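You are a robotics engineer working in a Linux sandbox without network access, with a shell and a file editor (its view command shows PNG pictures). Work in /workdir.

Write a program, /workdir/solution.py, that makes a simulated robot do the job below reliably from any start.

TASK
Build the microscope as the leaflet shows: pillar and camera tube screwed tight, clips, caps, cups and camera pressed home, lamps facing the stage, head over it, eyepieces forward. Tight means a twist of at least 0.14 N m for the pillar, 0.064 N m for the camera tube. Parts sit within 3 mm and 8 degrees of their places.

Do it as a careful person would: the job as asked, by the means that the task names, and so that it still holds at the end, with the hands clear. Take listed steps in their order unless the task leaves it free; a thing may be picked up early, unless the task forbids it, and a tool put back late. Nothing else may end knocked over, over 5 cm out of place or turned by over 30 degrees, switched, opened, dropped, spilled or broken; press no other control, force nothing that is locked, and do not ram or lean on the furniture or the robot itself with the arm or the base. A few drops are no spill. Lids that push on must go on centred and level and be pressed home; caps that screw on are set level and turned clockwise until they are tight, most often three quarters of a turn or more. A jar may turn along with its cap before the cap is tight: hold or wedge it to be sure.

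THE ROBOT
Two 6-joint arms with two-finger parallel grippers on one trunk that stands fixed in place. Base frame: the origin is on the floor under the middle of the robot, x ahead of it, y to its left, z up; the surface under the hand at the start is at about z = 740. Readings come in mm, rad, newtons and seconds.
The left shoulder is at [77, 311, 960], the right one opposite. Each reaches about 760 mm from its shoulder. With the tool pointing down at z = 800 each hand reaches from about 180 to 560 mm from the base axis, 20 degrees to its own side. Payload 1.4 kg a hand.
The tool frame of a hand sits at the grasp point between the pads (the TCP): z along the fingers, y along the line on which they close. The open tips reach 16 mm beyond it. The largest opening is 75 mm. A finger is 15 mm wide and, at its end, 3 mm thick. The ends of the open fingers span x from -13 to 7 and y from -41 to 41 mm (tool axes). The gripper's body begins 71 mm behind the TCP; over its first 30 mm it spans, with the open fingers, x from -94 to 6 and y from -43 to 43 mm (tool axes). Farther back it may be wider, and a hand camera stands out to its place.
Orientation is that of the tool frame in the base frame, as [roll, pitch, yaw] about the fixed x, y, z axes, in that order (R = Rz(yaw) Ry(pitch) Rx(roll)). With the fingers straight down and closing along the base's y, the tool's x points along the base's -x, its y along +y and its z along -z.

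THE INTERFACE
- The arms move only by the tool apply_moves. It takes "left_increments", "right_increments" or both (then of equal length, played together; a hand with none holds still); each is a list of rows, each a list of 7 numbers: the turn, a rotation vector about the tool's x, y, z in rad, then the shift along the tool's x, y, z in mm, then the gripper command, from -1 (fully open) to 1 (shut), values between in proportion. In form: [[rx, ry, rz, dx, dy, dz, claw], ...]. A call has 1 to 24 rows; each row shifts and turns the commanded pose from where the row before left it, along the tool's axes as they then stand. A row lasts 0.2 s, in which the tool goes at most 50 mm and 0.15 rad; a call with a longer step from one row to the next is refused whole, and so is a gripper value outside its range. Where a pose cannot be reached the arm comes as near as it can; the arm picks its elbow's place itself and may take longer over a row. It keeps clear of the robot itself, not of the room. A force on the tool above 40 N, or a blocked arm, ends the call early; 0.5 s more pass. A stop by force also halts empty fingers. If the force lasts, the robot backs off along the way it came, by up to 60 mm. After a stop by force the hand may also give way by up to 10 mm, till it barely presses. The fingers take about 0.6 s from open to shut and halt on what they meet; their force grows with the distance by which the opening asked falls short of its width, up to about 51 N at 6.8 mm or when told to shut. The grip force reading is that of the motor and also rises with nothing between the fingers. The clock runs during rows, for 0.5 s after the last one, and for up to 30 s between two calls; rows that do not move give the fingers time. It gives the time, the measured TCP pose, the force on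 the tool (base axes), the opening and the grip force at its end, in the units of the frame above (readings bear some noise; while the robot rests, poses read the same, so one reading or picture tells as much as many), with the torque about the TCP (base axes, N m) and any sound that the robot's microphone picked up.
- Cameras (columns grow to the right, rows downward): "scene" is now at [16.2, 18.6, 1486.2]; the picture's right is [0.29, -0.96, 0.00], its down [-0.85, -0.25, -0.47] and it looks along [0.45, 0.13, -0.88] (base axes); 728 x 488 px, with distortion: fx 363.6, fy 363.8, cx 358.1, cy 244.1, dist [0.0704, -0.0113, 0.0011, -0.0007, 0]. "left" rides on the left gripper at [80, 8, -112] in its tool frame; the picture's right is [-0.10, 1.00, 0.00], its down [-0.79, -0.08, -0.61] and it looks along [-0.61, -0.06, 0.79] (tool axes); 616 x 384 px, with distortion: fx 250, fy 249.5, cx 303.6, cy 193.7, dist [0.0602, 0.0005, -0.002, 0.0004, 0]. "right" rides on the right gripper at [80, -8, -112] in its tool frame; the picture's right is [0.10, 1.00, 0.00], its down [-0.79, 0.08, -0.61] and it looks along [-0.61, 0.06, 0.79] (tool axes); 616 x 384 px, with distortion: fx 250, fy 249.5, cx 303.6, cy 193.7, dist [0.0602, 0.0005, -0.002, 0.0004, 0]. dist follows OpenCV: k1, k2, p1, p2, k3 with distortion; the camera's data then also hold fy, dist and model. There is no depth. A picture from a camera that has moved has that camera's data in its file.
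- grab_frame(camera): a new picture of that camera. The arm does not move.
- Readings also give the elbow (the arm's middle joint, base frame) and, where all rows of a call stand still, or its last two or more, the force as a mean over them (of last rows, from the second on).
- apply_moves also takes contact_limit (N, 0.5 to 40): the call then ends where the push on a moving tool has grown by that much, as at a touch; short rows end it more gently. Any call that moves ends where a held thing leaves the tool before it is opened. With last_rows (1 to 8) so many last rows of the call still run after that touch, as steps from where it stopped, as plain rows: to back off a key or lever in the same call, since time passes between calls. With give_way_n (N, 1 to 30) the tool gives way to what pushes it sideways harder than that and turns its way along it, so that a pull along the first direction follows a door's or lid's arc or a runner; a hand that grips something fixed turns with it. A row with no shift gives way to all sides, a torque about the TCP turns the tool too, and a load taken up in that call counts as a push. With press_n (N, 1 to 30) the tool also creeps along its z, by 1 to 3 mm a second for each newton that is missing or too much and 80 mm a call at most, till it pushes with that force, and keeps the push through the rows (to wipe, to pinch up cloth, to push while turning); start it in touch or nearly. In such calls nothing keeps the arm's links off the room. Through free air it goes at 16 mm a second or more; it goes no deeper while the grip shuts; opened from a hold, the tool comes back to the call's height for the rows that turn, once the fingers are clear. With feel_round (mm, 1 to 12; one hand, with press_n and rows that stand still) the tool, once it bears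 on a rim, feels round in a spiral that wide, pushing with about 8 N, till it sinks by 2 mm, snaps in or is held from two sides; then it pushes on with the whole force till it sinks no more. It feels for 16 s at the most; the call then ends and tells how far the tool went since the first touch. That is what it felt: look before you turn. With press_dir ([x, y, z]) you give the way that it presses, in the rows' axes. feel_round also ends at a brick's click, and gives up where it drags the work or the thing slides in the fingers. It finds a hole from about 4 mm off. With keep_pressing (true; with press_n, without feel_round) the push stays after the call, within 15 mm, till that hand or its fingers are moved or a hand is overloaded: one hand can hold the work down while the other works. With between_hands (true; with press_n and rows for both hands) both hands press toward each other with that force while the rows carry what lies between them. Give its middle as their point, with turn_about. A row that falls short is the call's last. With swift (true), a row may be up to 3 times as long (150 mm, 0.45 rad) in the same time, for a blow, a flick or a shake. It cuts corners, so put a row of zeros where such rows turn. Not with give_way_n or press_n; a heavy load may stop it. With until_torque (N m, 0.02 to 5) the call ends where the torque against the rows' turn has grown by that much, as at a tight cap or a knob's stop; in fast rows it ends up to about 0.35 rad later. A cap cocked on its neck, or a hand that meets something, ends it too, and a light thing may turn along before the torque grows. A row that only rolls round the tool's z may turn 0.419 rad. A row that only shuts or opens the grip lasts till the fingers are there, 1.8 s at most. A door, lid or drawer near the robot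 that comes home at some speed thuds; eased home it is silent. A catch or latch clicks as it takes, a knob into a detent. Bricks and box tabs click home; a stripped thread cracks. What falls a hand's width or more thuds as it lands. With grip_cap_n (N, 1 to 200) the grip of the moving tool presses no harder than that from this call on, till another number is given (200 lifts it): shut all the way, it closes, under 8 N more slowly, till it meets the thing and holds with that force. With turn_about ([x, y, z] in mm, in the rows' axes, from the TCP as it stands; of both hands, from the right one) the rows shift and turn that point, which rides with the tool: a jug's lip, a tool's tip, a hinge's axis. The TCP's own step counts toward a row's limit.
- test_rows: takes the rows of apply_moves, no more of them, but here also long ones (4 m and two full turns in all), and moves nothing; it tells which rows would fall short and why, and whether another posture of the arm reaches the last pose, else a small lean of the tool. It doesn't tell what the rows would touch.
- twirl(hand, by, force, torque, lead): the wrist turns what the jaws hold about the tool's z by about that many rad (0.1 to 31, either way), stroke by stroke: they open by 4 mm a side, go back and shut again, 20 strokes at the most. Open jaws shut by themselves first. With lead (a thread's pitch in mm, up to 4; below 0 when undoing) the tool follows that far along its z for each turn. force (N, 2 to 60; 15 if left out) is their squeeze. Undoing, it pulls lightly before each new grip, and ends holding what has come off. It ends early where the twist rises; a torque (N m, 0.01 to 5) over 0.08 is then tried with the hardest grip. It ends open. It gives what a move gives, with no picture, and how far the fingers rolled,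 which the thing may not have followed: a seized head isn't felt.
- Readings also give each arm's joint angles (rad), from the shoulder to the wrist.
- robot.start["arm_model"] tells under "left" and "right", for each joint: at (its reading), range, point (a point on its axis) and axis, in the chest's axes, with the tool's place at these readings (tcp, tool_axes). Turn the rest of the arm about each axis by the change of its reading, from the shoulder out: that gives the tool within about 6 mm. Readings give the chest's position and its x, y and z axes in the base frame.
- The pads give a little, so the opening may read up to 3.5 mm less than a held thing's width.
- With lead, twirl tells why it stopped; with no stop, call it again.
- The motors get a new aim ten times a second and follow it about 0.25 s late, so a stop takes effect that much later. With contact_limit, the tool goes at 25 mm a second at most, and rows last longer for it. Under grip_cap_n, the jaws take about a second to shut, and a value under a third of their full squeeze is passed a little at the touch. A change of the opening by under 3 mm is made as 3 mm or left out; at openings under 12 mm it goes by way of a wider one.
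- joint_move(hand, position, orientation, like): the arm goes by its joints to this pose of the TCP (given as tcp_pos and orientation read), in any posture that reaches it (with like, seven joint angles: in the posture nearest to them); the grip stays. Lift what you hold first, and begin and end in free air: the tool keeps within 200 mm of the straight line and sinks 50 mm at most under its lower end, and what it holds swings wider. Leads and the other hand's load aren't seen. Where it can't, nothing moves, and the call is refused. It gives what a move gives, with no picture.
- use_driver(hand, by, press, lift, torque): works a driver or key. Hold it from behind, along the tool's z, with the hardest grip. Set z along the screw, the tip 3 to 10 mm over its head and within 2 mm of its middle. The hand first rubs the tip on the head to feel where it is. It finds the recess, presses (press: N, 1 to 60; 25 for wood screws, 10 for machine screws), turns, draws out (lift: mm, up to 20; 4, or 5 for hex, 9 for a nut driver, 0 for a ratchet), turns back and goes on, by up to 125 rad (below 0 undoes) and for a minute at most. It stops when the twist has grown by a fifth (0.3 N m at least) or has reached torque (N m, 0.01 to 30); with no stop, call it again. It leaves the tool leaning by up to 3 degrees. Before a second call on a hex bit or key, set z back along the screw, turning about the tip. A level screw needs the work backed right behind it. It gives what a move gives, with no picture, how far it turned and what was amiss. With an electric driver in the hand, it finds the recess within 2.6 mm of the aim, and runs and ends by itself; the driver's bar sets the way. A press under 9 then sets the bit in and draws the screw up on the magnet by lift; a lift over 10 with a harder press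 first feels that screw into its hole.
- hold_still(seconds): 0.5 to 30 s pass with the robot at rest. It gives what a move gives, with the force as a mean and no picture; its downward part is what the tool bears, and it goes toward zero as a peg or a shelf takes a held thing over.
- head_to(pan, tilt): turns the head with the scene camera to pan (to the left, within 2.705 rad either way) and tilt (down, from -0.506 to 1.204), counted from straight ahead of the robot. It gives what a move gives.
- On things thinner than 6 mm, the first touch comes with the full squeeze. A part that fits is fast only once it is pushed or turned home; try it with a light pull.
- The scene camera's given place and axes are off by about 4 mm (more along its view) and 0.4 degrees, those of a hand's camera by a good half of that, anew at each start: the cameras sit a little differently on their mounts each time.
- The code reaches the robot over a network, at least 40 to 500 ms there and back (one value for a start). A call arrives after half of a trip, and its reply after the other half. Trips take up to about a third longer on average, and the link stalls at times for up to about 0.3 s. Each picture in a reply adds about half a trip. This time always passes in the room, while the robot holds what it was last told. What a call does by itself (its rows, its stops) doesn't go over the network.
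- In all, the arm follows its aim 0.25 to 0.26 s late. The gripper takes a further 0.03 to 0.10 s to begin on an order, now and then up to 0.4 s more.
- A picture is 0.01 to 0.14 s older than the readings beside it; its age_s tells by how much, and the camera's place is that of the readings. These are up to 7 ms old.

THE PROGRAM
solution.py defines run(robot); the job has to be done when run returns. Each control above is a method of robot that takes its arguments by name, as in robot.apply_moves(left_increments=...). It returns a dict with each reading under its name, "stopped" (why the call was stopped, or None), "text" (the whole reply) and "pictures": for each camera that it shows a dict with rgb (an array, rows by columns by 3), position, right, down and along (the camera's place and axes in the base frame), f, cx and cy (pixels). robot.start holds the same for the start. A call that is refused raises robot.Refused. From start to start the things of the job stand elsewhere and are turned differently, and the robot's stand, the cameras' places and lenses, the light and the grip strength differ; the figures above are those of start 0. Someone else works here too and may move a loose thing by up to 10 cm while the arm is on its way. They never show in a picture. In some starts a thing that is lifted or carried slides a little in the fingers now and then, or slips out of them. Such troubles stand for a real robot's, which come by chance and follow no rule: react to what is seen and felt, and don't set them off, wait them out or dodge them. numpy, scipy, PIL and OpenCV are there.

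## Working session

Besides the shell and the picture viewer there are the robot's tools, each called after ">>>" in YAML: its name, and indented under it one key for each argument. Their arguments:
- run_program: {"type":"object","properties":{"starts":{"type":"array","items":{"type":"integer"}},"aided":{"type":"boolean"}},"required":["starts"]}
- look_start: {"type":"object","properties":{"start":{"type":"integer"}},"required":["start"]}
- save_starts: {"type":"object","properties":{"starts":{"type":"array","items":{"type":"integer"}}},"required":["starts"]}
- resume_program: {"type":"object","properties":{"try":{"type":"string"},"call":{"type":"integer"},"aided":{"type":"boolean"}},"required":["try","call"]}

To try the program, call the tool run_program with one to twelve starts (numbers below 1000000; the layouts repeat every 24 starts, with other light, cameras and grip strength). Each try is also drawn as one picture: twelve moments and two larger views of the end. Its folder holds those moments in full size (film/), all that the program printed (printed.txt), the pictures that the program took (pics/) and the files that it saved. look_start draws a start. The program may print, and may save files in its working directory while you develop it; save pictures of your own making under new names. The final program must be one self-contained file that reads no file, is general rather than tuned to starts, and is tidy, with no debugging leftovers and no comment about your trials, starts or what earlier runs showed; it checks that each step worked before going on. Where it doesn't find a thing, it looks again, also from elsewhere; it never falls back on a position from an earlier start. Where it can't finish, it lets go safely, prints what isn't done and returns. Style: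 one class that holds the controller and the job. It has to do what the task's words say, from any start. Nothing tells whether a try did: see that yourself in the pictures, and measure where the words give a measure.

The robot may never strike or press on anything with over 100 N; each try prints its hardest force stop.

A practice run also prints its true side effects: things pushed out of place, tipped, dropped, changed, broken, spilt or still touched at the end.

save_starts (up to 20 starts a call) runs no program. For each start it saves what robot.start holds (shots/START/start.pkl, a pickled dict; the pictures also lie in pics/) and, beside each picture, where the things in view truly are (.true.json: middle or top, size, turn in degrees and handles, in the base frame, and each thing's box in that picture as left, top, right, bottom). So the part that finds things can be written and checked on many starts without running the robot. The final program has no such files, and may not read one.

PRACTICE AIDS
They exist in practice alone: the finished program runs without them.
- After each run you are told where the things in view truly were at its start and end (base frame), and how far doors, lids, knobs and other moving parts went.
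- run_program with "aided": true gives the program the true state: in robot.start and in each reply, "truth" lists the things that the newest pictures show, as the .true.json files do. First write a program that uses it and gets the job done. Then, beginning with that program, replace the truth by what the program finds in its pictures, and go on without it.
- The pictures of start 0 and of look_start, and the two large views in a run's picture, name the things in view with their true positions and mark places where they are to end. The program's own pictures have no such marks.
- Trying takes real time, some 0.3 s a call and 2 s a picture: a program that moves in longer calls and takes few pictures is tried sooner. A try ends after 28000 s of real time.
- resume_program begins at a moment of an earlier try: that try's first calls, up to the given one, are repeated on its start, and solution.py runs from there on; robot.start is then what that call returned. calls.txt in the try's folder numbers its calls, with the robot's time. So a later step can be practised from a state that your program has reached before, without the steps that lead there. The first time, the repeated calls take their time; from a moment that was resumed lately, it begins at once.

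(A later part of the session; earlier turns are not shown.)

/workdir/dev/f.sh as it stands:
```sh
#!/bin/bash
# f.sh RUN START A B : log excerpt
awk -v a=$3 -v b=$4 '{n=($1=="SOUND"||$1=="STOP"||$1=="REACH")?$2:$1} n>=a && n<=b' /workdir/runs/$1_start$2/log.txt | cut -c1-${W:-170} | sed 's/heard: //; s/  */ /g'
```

```bash
cd /workdir/dev; W=150 ./f.sh 045 180 0 190 | grep -v "^[0-9]* find.*True\|review" | head -70; cat ../src/i_finder.py | sed -n 1,318p
```

```text
3 SEARCH True (base wide tray small tray head arm pillar sleeve camera plate filter tube eyepiece eyepiece cup cup cap lamp lamp clip clip)
33 MOVED small tray 0.35 0.46 [2.3 -7.2 -0.3|-0.1 0.1 -0.2]
44 find head 1.15 0.95 False False
44 find arm 1.15 0.48 False False
44 find sleeve 1.15 0.58 False False
44 find plate 1.15 1.01 False False
44 find tube 1.15 0.95 False False
44 find eyepiece 1.15 1.02 False False
44 find cap 1.15 1.02 False False
44 find lamp 1.15 1.03 False False
44 find lamp 1.15 1.03 False False
44 find clip 1.15 0.68 False False
44 find clip 1.15 0.68 False False
44 find arm 0.95 0.40 False False
44 find sleeve 0.95 0.66 False False
44 find lamp 0.95 0.53 False False
44 find clip 0.95 0.68 False False
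44 find clip 0.95 0.68 False False
44 find arm 0.75 0.32 False False
44 find lamp 0.75 0.53 False False
44 find clip 0.75 0.68 False False
109 find arm 1.15 0.56 False False
109 find sleeve 1.15 0.56 False False
109 find plate 1.15 0.98 False False
109 find lamp 1.15 0.53 False False
109 find lamp 1.15 0.53 False False
109 find clip 1.15 0.49 False False
109 find clip 1.15 0.49 False False
109 find arm 0.95 0.37 False False
109 find sleeve 0.95 0.64 False False
109 find lamp 0.95 0.54 False False
109 find lamp 0.95 0.54 False False
109 find clip 0.95 0.64 False False
109 find clip 0.95 0.64 False False
109 find arm 0.75 0.36 False False
109 find lamp 0.75 0.53 False False
109 find clip 0.75 0.65 False False
109 find clip 0.75 0.65 False False
109 SEARCHED (arm LOST cup[216. 33. -0.] lamp LOST clip LOST clip LOST) MB 328
109 == SAVED search clock 264 cpu 128 real 535
109 SEARCH True (arm lamp clip clip)
152 find arm 1.15 0.45 False False
152 find lamp 1.15 0.62 False False
152 find clip 1.15 0.97 False False
152 find clip 1.15 0.97 False False
152 find arm 0.95 0.45 False False
152 find lamp 0.95 0.62 False False
152 find clip 0.95 0.56 False False
152 find arm 0.75 0.45 False False
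152 find lamp 0.75 0.60 False False
152 find clip 0.75 0.57 False False
187 find arm 1.15 0.36 False False
187 find lamp 1.15 0.53 False False
187 find clip 1.15 0.62 False False
187 find clip 1.15 0.62 False False
187 find arm 0.95 0.36 False False
187 find lamp 0.95 0.55 False False
187 find clip 0.95 0.62 False False
187 find clip 0.95 0.62 False False
187 find arm 0.75 0.36 False False
187 find lamp 0.75 0.55 False False
187 find clip 0.75 0.70 False False
187 find clip 0.75 0.70 False False
187 SEARCHED (arm LOST lamp LOST clip LOST clip LOST) MB 328
187 == SAVED search clock 489 cpu 211 real 858
187 plan filter 1.68 ((left 37.51))
# ---------------------------------------------------------------- finding things

# For each material, against the mat: mean and deviation of the logs of brightness, redness and blueness.
TINTS = np.array([[(-0.05, 0, 0), (0.22, 0.025, 0.025)], [(0.25, 0.27, 0.09), (0.33, 0.035, 0.035)],
                  [(-1.08, 0.2, 0.12), (0.35, 0.08, 0.06)], [(-0.05, 0.2, 0.09), (0.45, 0.08, 0.05)],
                  [(-0.55, -0.23, 0.68), (0.35, 0.15, 0.17)], [(-0.5, 0.24, 0.17), (0.2, 0.025, 0.022)],
                  [(0.54, 0.28, 0), (0.2, 0.04, 0.05)]], np.float32)
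MAINLY = {"base": [WHITE], "wide tray": [TRAY], "small tray": [TRAY], "head": [WHITE, BLACK], "arm": [WHITE], "pillar": [METAL],
          "camera": [BLUE], "filter": [BLUE], "lamp": [BLACK, METAL], "eyepiece": [BLACK, METAL], "tube": [BLACK, METAL],
          "clip": [METAL]}
HOMES = {"plate": ("wide tray", (0, 0, 14)), "filter": ("wide tray", (-80, 0, 14)), "pillar": ("small tray", (0, 0, 4.5))}
LEVELS = (0, 4.5, 14, DECK)
CELLS = {"base": 7, "wide tray": 6, "small tray": 6, "head": 6, "arm": 5, "lamp": 3, "clip": 2.5}
LIES = {"head": [unit([way * x, y, z]) for x, y, z in ((0.95, -0.3, 0.11), (0.63, 0.5, 0.6), (0.44, -0.86, 0.26)) for way in (1, -1)]
        + [unit([0, -0.35, -0.94]), unit([0, 0.5, -0.87]), -Y],
        "arm": [X, -X, -Z, unit([0.92, -0.11, 0.37]), unit([-0.92, -0.11, 0.37])], "pillar": [X], "sleeve": [X], "camera": [-Z],
        "cap": [X], "tube": [-Z], "eyepiece": [-Z], "clip": [-Z]}


def tints(colours, green):
    return np.log((colours + 6) / (np.float32(green) + 6)) @ np.array([[0, 1, 0], [1, -1, -1], [0, 0, 1]], np.float32)


def likeness(tint, mean, scatter):
    """How well tints go with a material, in eighths of a log."""
    return (8 * np.log(np.exp(-0.5 * np.minimum(((tint - mean) / scatter) ** 2 @ np.ones(3, np.float32), 40)) / np.prod(scatter, -1) + 5)).astype(np.int8)


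def greenish(colours):
    return (colours[..., 1] > 1.17 * colours[..., 0]) & (colours[..., 1] > 1.05 * colours[..., 2])


def find_mat(picture, camera):
    """The mat's near right and far left corners, and whether it ends within the picture."""
    _, labels, sizes, _ = cv2.connectedComponentsWithStats(greenish(picture.smooth).astype(np.uint8))
    pixels = np.argwhere(labels == 1 + sizes[1:, 4].argmax())[::3, ::-1]
    rays = picture.rays(pixels) @ camera[:3, :3].T
    places = camera[:2, 3] + rays[:, :2] * (TABLE - camera[2, 3]) / rays[:, 2:]
    return np.percentile(places, [0.2, 99.8], axis=0), picture.contains(pixels, 2).all()


def find_leaflet(picture, camera, mat):
    """The leaflet's pose, by where its white rim borders on the mat."""
    green = greenish(picture.smooth)
    white = (picture.smooth.min(2) > np.median(picture.smooth[green, 1])) & ~green
    guesses = np.mgrid[mat[1, 0] - 290:mat[1, 0] - 160:4, mat[:, 1].mean() - 200:mat[:, 1].mean() + 200:6, -9:9.1:1.5].reshape(3, -1).T
    poses, merit = frames(np.column_stack([guesses[:, :2], 0 * guesses[:, 0] + TABLE]), spin(2, guesses[:, 2] * DEG)), 0
    for inward in (4, 9, -4, -9):
        rim = [(0, y, inward) for y in range(-210, 211, 30)] + [(0, way * (218 - inward), z) for z in range(10, 121, 22) for way in (1, -1)]
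        pixels = picture.project(spread(inverse(camera) @ poses, rim @ rot(38 * DEG * Y).T))
        merit += picture.sample(pixels, (white if inward > 0 else green).astype(np.float32)).mean(1)
    return poses[merit.argmax()]


class View:
    """A picture with the arms as they stood, to be set against what is known."""

    def __init__(self, belief, name, picture):
        self.name, self.picture, self.arms = name, picture, belief.arms()
        green = greenish(picture.smooth[::4, ::4])
        if green.sum() > 150 or name not in belief.greens:
            belief.greens[name] = np.median(picture.smooth[::4, ::4][green], 0) if green.any() else COLOURS[MAT]
        self.green = belief.greens[name]

    def prepare(self, belief):
        """Draws all that is known into the picture, freed of distortion."""
        picture = self.picture
        belief.recall(self.arms)
        self.camera = belief.camera(self.name, picture)[0]
        tint = tints(cv2.undistort(picture.smooth, picture.lens, picture.distortion), self.green)
        self.likes = np.stack([likeness(tint, *material) for material in TINTS])
        pixels = np.mgrid[0.5:picture.width:2, 0.5:picture.height:2].T
        self.rays = unit(np.dstack([pixels, np.ones(pixels.shape[:2])]) @ np.linalg.inv(picture.lens).T).astype(np.float32)
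        rays = self.rays @ self.camera[:3, :3].T
        self.depth = ((TABLE - 2 - self.camera[2, 3]) / np.minimum(rays[..., 2], -1e-3)).astype(np.float32)
        places = self.camera[:2, 3] + rays[..., :2] * self.depth[..., None]
        near, far = places - belief.mat[0], (places - belief.mat[1]).max(-1)
        known = (near[..., 0] > 6) & (near[..., 1] > -120) & (far < 250) & picture.contains(picture.project(self.rays), 3)
        self.material = np.where(known, MAT, NOTHING).astype(np.uint8)
        for shape, pose in belief.scene():
            self.draw(shape, pose)
        deck = np.abs(self.camera[2, 3] + rays[..., 2] * self.depth - TABLE - DECK) < 1
        for material, way, plain in ((TRAY, 1, self.material == TRAY), (WHITE, -1, (self.material == WHITE) & deck)):
            plain = cv2.resize(plain.astype(np.float32), tint.shape[1::-1], interpolation=cv2.INTER_NEAREST)
            if plain.sum() > 400:
                odd = way * (tint[..., 0] - np.median(tint[..., 0][plain > 0]))
                odd -= cv2.blur(plain * np.clip(odd, -0.25, 0.25), (61, 61)) / (cv2.blur(plain, (61, 61)) + 0.02)
                odd *= cv2.dilate(plain, np.ones((5, 5))) if material == WHITE else 1
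                self.likes[material] = np.maximum(self.likes[material] - 4 * np.clip(odd / 0.08, 0, 4) ** 2, 12)
        for beyond in (far, -near[..., 1]):
            samples = tint[::2, ::2][(beyond > 12) & (beyond < 80) & (self.material == MAT)]
            zone = cv2.resize((beyond > -10).astype(np.uint8), tint.shape[1::-1], interpolation=cv2.INTER_NEAREST).view(bool)
            likes = likeness(tint[zone], np.median(samples, 0), [0.3, 0.045, 0.05]) if len(samples) > 30 else 50
            self.likes[MAT][zone] = np.maximum(self.likes[MAT][zone], likes)

    def draw(self, shape, pose):
        seen = inverse(pose) @ self.camera
        for rows in np.array_split(np.arange(len(self.rays)), 8):
            depth, material = (v.reshape(len(rows), -1) for v in shape.cast(seen[:3, 3], self.rays[rows].reshape(-1, 3) @ seen[:3, :3].T))
            nearer = (depth < self.depth[rows]) & (self.material[rows] != HAND)
            self.depth[rows] = np.where(nearer, depth, self.depth[rows])
            self.material[rows] = np.where(nearer, material, self.material[rows])

    def gains(self, materials):
        """For each pixel: how much better these materials explain it than what is known, and how deep it is free."""
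        size, known = self.likes.shape[:0:-1], np.zeros(self.likes.shape[1:], np.int8)
        rise = cv2.morphologyEx(self.depth * (self.rays @ self.camera[2, :3]), cv2.MORPH_GRADIENT, np.ones((3, 3)))
        shaded = (self.material == WHITE) & (rise > 2 * self.depth / self.picture.lens[0, 0])
        for material, likes in enumerate(self.likes):
            near = cv2.dilate(((self.material == material) | (shaded & (material == METAL))).astype(np.uint8), np.ones((3, 3)))
            known = np.maximum(known, likes * cv2.resize(near, size, interpolation=cv2.INTER_NEAREST).view(np.int8))
        free = self.depth * self.rays[..., 2] * ~cv2.dilate((self.material >= HAND).astype(np.uint8), np.ones((5, 5))).view(bool)
        seam = cv2.resize(cv2.morphologyEx(self.material, cv2.MORPH_GRADIENT, np.ones((3, 3))), size, interpolation=cv2.INTER_NEAREST)
        gain = np.clip((self.likes[materials].max(0) - known) / np.float32(20), -1, np.where(seam, np.float32(0.2), np.float32(1)))
        return np.dstack([gain, cv2.resize(free, size, interpolation=cv2.INTER_NEAREST)])

    def sight(self, points):
        """For points of the room: where they are for the camera, their pixels, and whether nothing known hides them."""
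        inside = apply(inverse(self.camera), points)
        pixels = (inside @ self.picture.lens.T)[:, :2] / np.maximum(inside[:, 2:], 1)
        column, row = np.clip(pixels, 0, [self.picture.width - 1, self.picture.height - 1]).astype(int).T
        free = self.depth[row // 2, column // 2] > np.linalg.norm(inside, axis=1) - 6
        return inside, (row, column), self.picture.contains(pixels, 8) & free & (inside[:, 2] > 20)

    def sharpness(self, points):
        """Pixels to the millimetre at these points, as a mean; nothing where they are hidden."""
        inside, _, seen = self.sight(points)
        return np.mean(seen * np.minimum(self.picture.lens[0, 0] / np.linalg.norm(inside, axis=1), 1.3))

    def agreement(self, shape, pose):
        """How well the picture has the colours of a shape at a pose, from -1 to 1."""
        inner, eye = shape.middle + 0.92 * (shape.sparse - shape.middle), apply(inverse(pose), self.camera[:3, 3])
        material, (_, pixels, seen) = shape.cast(eye, unit(inner - eye))[1], self.sight(apply(pose, inner))
        seen &= material < len(TINTS)
        likes = self.likes[:, pixels[0][seen], pixels[1][seen]]
        likes[WHITE] = np.maximum(likes[WHITE], likes[METAL] - 15)
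        return np.clip((likes[material[seen], np.arange(seen.sum())] - 24) / 11, -1, 1).sum() / (seen.sum() + 5)


class Stencil:
    """One way for a kind of thing to lie: points that it fills, then points on the ground just round it, with weights."""

    def __init__(self, kind, up, cell, bonus):
        shape, random = SHAPES[kind], np.random.default_rng(0)
        self.pose, self.bonus = resting(kind, up) if kind in HANDLES else frame(TABLE * Z), bonus
        inside = random.uniform(shape.low, shape.high, (12000, 3))
        depth = -shape.distance(inside)
        core, inside = inside[depth.argmax()], inside[(depth > -0.4) & (depth < 1.5 * cell)]
        placed = apply(self.pose, np.vstack([inside[:400], shape.cloud]))[:, :2]
        ground = random.uniform(placed.min(0) - 3 * cell, placed.max(0) + 3 * cell, (900, 2))
        ground = ground[np.abs(cdist(ground, placed).min(1) - 1.9 * cell) < 0.5 * cell]
        ground = apply(inverse(self.pose), np.column_stack([ground, np.full(len(ground), TABLE + 1)]))
        ground = ground[shape.distance(ground) > cell][:50]
        self.points = np.vstack([core, inside[:99], ground])
        self.weights = np.append(np.full(100, 0.01), np.full(len(ground), -0.6 / len(ground)))
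        self.pose = shifted(self.pose, -apply(self.pose, core) * [1, 1, 0])

    @classmethod
    @functools.cache
    def of(cls, kind):
        usual = RESTS.get(kind, [Z]) + [Y] * (kind == "head")
        return [cls(kind, up, CELLS.get(kind, 3.5), 0.1 * (i < len(usual))) for i, up in enumerate(usual + LIES.get(kind, []))]


class Evidence:
    """How much all views speak for one kind of thing at each cell of the room over the mat."""

    def __init__(self, belief, views, kind):
        self.kind, self.cell, shape = kind, CELLS.get(kind, 3.5), SHAPES[kind]
        self.stencils, self.views = Stencil.of(kind), views
        top = max(apply(stencil.pose, stencil.points)[:, 2].max() for stencil in self.stencils) + 30 - TABLE
        self.low = np.append(belief.mat[0] - 30, TABLE)
        size = (np.append(belief.mat[1] - belief.mat[0] + 60, top) / self.cell).astype(int)
        total, weight = np.zeros((2, size[2], size[1], size[0]), np.float32)
        materials = MAINLY.get(kind, [BLACK])
        for view in views:
            gains, lens = view.gains(materials), view.picture.lens
            seen = lens @ (inverse(view.camera) @ frame(self.low, self.cell * np.eye(3)))[:3]
            level = (np.arange(size[1])[:, None] * seen[2, 1] + np.arange(size[0]) * seen[2, 0]).astype(np.float32)
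            for k in range(size[2]):
                plane = np.column_stack([seen[:, :2], seen[:, 3] + k * seen[:, 2]])
                layer, depth = cv2.warpPerspective(gains, plane, size[:2], flags=cv2.WARP_INVERSE_MAP), level + np.float32(plane[2, 2])
                counts = ((depth > 20) & (depth < layer[..., 1] + 3)) * np.float32(lens[0, 0]) / np.maximum(depth, 200)
                total[k] += counts * layer[..., 0]
                weight[k] += counts
        self.volume, self.barred = np.ascontiguousarray((total / (weight + 0.15)).T), np.zeros(size[:2], np.uint8)
        places = self.low + self.cell * np.mgrid[:size[0], :size[1], :1].reshape(3, -1).T
        eye, things = places.mean(0) + 1e5 * Z, belief.scene()[:len(KIT)]
        ground = [1e5 - cast(things, frame(eye), unit(part - eye))[0] for part in np.array_split(places, 16)]
        self.ground = cv2.dilate(np.concatenate(ground).reshape(size[:2]), np.ones((int(1.5 * shape.radius / self.cell) | 1,) * 2))

    def fill(self, stencil, poses):
        """How well a stencil goes with the evidence at each of these poses."""
        cells = (spread(poses, stencil.points) - self.low) / self.cell
        found = map_coordinates(self.volume, np.moveaxis(cells, -1, 0), order=1, mode="nearest")
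        return found @ stencil.weights + np.minimum(cells[..., :100, 2].min(-1) * self.cell + 1, 0) / 10

    def guesses(self, count, near):
        """The stencils and poses, flat on some level and near a place if one is given, that go best with the evidence."""
        found, shape, strides, allowed = [], SHAPES[self.kind], np.array(self.volume.strides) // 4, self.barred == 0
        if near is not None:
            allowed &= np.linalg.norm(np.indices(allowed.shape).T * self.cell + (self.low - near)[:2], axis=2).T < 70
        for stencil in self.stencils:
            turns = 1 if self.kind in ROUND and abs(stencil.pose[2, 2]) > 0.7 else int(np.clip(shape.radius * 4 / self.cell, 24, 90))
            for level in LEVELS if self.kind in HANDLES else (0,):
                pose = shifted(stencil.pose, level * Z)
                layer = self.volume[..., round((apply(pose, stencil.points[0])[2] - TABLE) / self.cell)]
                layer = layer + 0.5 * cv2.dilate(np.ascontiguousarray(layer), np.ones((int(2 * shape.radius / self.cell) | 1,) * 2))
                layer = np.where(allowed & ((self.ground > level - 1) | (level == 0)), layer, -1).ravel()
                spots = np.argpartition(-layer, 3000)[:3000]
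                spots = spots[layer[spots] > 0.25]
                for yaw in np.arange(turns if len(spots) else 0) * 2 * math.pi / turns:
                    there = frame(axes=spin(2, yaw)) @ pose
                    offsets = ((apply(there, stencil.points) - TABLE * Z) / self.cell).round().astype(int) @ strides
                    merit = self.volume.take(spots[:, None] * strides[1] + offsets, mode="clip") @ stencil.weights + stencil.bonus
                    for i in np.argsort(-merit)[:2 + 300 // turns]:
                        place = self.low[:2] + self.cell * np.array(divmod(spots[i], self.volume.shape[1]))
                        found.append((merit[i], stencil, shifted(there, np.append(place, 0))))
        return self.distinct(found, count)

    def coloured(self, guess):
        """A guess at the head with its merit amended by the colours, since it has much the same outline in many poses."""
        (merit, stencil, pose), shape = guess, SHAPES[self.kind]
        if self.kind == "head":
            sharp = np.array([view.sharpness(apply(pose, shape.sparse[::4])) for view in self.views])
            best = np.argsort(sharp)[-5:]
            merit += 0.8 * (sharp[best] @ [self.views[i].agreement(shape, pose) for i in best] / (sharp[best].sum() + 0.05) - 0.7)
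        return merit, stencil, pose

    def bar(self, point):
        """Leaves what lies round a point out of later guesses."""
        cell = ((point - self.low)[1::-1] / self.cell).astype(int).tolist()
        cv2.circle(self.barred, cell, int(0.8 * SHAPES[self.kind].radius / self.cell), 1, -1)

    def distinct(self, guesses, count):
        """The best of these guesses (merit, stencil, pose) that differ from each other."""
        guesses, shape, chosen = sorted(guesses, key=lambda guess: -guess[0])[:2000], SHAPES[self.kind], []
        marks = np.array([shape.low * Z, shape.high * Z]) if self.kind in ROUND else self.stencils[0].points[:16]
        marks, left = spread(np.array([pose for _, _, pose in guesses]).reshape(-1, 4, 4), marks), np.ones(len(guesses), bool)
        while left.any() and len(chosen) < count:
            chosen.append(guesses[left.argmax()])
            left &= np.linalg.norm(marks - marks[left.argmax()], axis=2).mean(1) > 3 + 0.2 * shape.radius
        return chosen

    def uneven(self, pose):
        """Whether anything lies near enough to a thing at this pose to prop it up."""
        cell = np.clip((apply(pose, SHAPES[self.kind].middle) - self.low)[:2] / self.cell, 0, np.array(self.ground.shape) - 1).astype(int)
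        return self.ground[tuple(cell)] > 2

    def climb(self, stencil, pose, free, pace=1.0):
        """The pose near this one that goes best with the evidence; it may tilt and rise only if it is free to."""
        random, shape = np.random.default_rng(0), SHAPES[self.kind]
        scale = pace * self.cell * np.array([1, 1, free, *np.array([1.5 * free, 1.5 * free, 1.5]) / shape.radius])
        for share in (1, 1, 1, 0.7, 0.5, 0.35):
            steps, middle = random.standard_normal((100, 6)) * scale * share, apply(pose, shape.middle)
            steps[0] = 0
            poses = frames(middle + steps[:, :3], Rotation.from_rotvec(steps[:, 3:]).as_matrix()) @ frame(-middle) @ pose
            fills = self.fill(stencil, poses)
            pose = poses[fills.argmax()]
        return fills.max() + stencil.bonus - 0.1 * free, stencil, pose


def reversed_(tray):
    """A tray's pose with its ends exchanged, which leaves its outline as it is."""
    return tray.pose @ frame(2 * tray.shape.middle * [1, 1, 0], spin(2, math.pi))


def trials(belief, evidence, rounds, last):
    """The poses that are worth a close fit, each with its merit so far and whether it is free to tilt.

    A first round keeps near the thing's last place, if it has one. Each round leaves out the places of those before it."""
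    for tray in belief.of(HOMES[evidence.kind][0]) if evidence.kind in HOMES else ():
        for pose in () if tray.lost else (tray.pose, reversed_(tray)):
            fill, _, pose = evidence.climb(evidence.stencils[0], pose @ frame(HOMES[evidence.kind][1]), False, 0.5)
            yield fill + 0.5, pose, False
    for count, near in [(12, last)] * (last is not None and rounds > 1) + [(5, None)] + [(3, None)] * (rounds - 1):
        guesses = evidence.distinct(map(evidence.coloured, evidence.guesses(90, near)), 3 * count + 1)
        for free in (False, True) if evidence.kind in HANDLES else (False,):
            climbed = [evidence.climb(stencil, pose, free) for _, stencil, pose in guesses if not free or evidence.uneven(pose)]
            for fill, stencil, pose in evidence.distinct(map(evidence.coloured, climbed), count - free):
                evidence.bar(apply(pose, stencil.points[0]))
                yield fill, pose, free


def find(belief, views, thing, least):
    """Places a lost thing where the views speak most for it and its edges fit, if that has the least merit asked for."""
    evidence, start, results = Evidence(belief, views, thing.kind), belief.state(), []
    for fill, pose, free in trials(belief, evidence, 1 if least > 1 or thing.shape.radius > 60 else 2 if least > 0.9 else 5, thing.last):
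        if len(results) > 8 and max(result[0] for result in results) > 1.15:
            break
        if any(0.5 * fill + 0.88 < result[0] for result in results):
            continue
        belief.restore(start)
        turn = 1.5 * evidence.cell / thing.shape.radius / DEG
        belief.place(thing, pose, doubt(3, turn + 2) if free else doubt((3, 3, 0.5), (1, 1, turn)) if thing.kind in HANDLES
                     else doubt((4, 4, 0.05), (0.02, 0.02, turn)))
        sharp = np.array([view.sharpness(apply(pose, evidence.stencils[0].points[:100])) for view in views])
        found = counted = 0
        for i in np.argsort(-sharp)[:6]:
            if sharp[i] > 0.1 and (counted < 1.5 or found > 0.3 * counted):
                belief.recall(views[i].arms)
                share = belief.observe(views[i].name, views[i].picture, thing, least=0.3)
                found, counted = (found + sharp[i] * share, counted + sharp[i]) if share is not None else (found, counted)
        share = found / (counted + 0.05)
        results.append((share + 0.5 * fill, share, counted, apply(pose, thing.shape.middle), belief.state()))
    results.sort(key=lambda result: -result[0])
    merit, share, counted, _, state = results[0] if results else (0, 0, 0, None, start)
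    belief.restore(state if merit > least and share > (0.45 if thing.kind == "clip" else 0.33) else start)
    belief.recall(start[3])
    thing.clues, thing.sure = [result[3] for result in results], merit > 1.1 and counted > 2.2
    for view in () if thing.lost else views:
        view.draw(thing.shape, thing.pose)
    for tray in belief.of(HOMES[thing.kind][0]) if thing.kind in HOMES and not thing.lost else ():
        if np.linalg.norm(apply(reversed_(tray), HOMES[thing.kind][1]) - thing.pose[:3, 3]) < 20:
            belief.place(tray, reversed_(tray), doubt((2, 2, 0.05), (0.02, 0.02, 0.7)))
    return merit
```

```bash
cd /workdir; ls; ls runs | tail -20; wc -l src/*.py; cat dev/cfg.py; cat dev/f.sh
```

```text
bak
dev
pics
runs
shots
solution.py
src
start0
tmp
044_start154
044_start155
044_start158
044_start159
044_start163
044_start164
044_start165
044_start166
045_start168
045_start169
045_start170
045_start171
045_start173
045_start174
045_start175
045_start180
045_start181
045_start184
045_start185
045_start186
   105 src/a_geometry.py
   184 src/b_shapes.py
    95 src/c_parts.py
   190 src/d_picture.py
   131 src/e_kinematics.py
   247 src/f_belief.py
   155 src/g_grips.py
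   374 src/h_space.py
   370 src/i_finder.py
   298 src/k_control.py
   264 src/l_seeing.py
   825 src/m_job.py
  3238 total
LIMIT=105
#!/bin/bash
# f.sh RUN START A B : log excerpt
awk -v a=$3 -v b=$4 '{n=($1=="SOUND"||$1=="STOP"||$1=="REACH")?$2:$1} n>=a && n<=b' /workdir/runs/$1_start$2/log.txt | cut -c1-${W:-170} | sed 's/heard: //; s/  */ /g'
```

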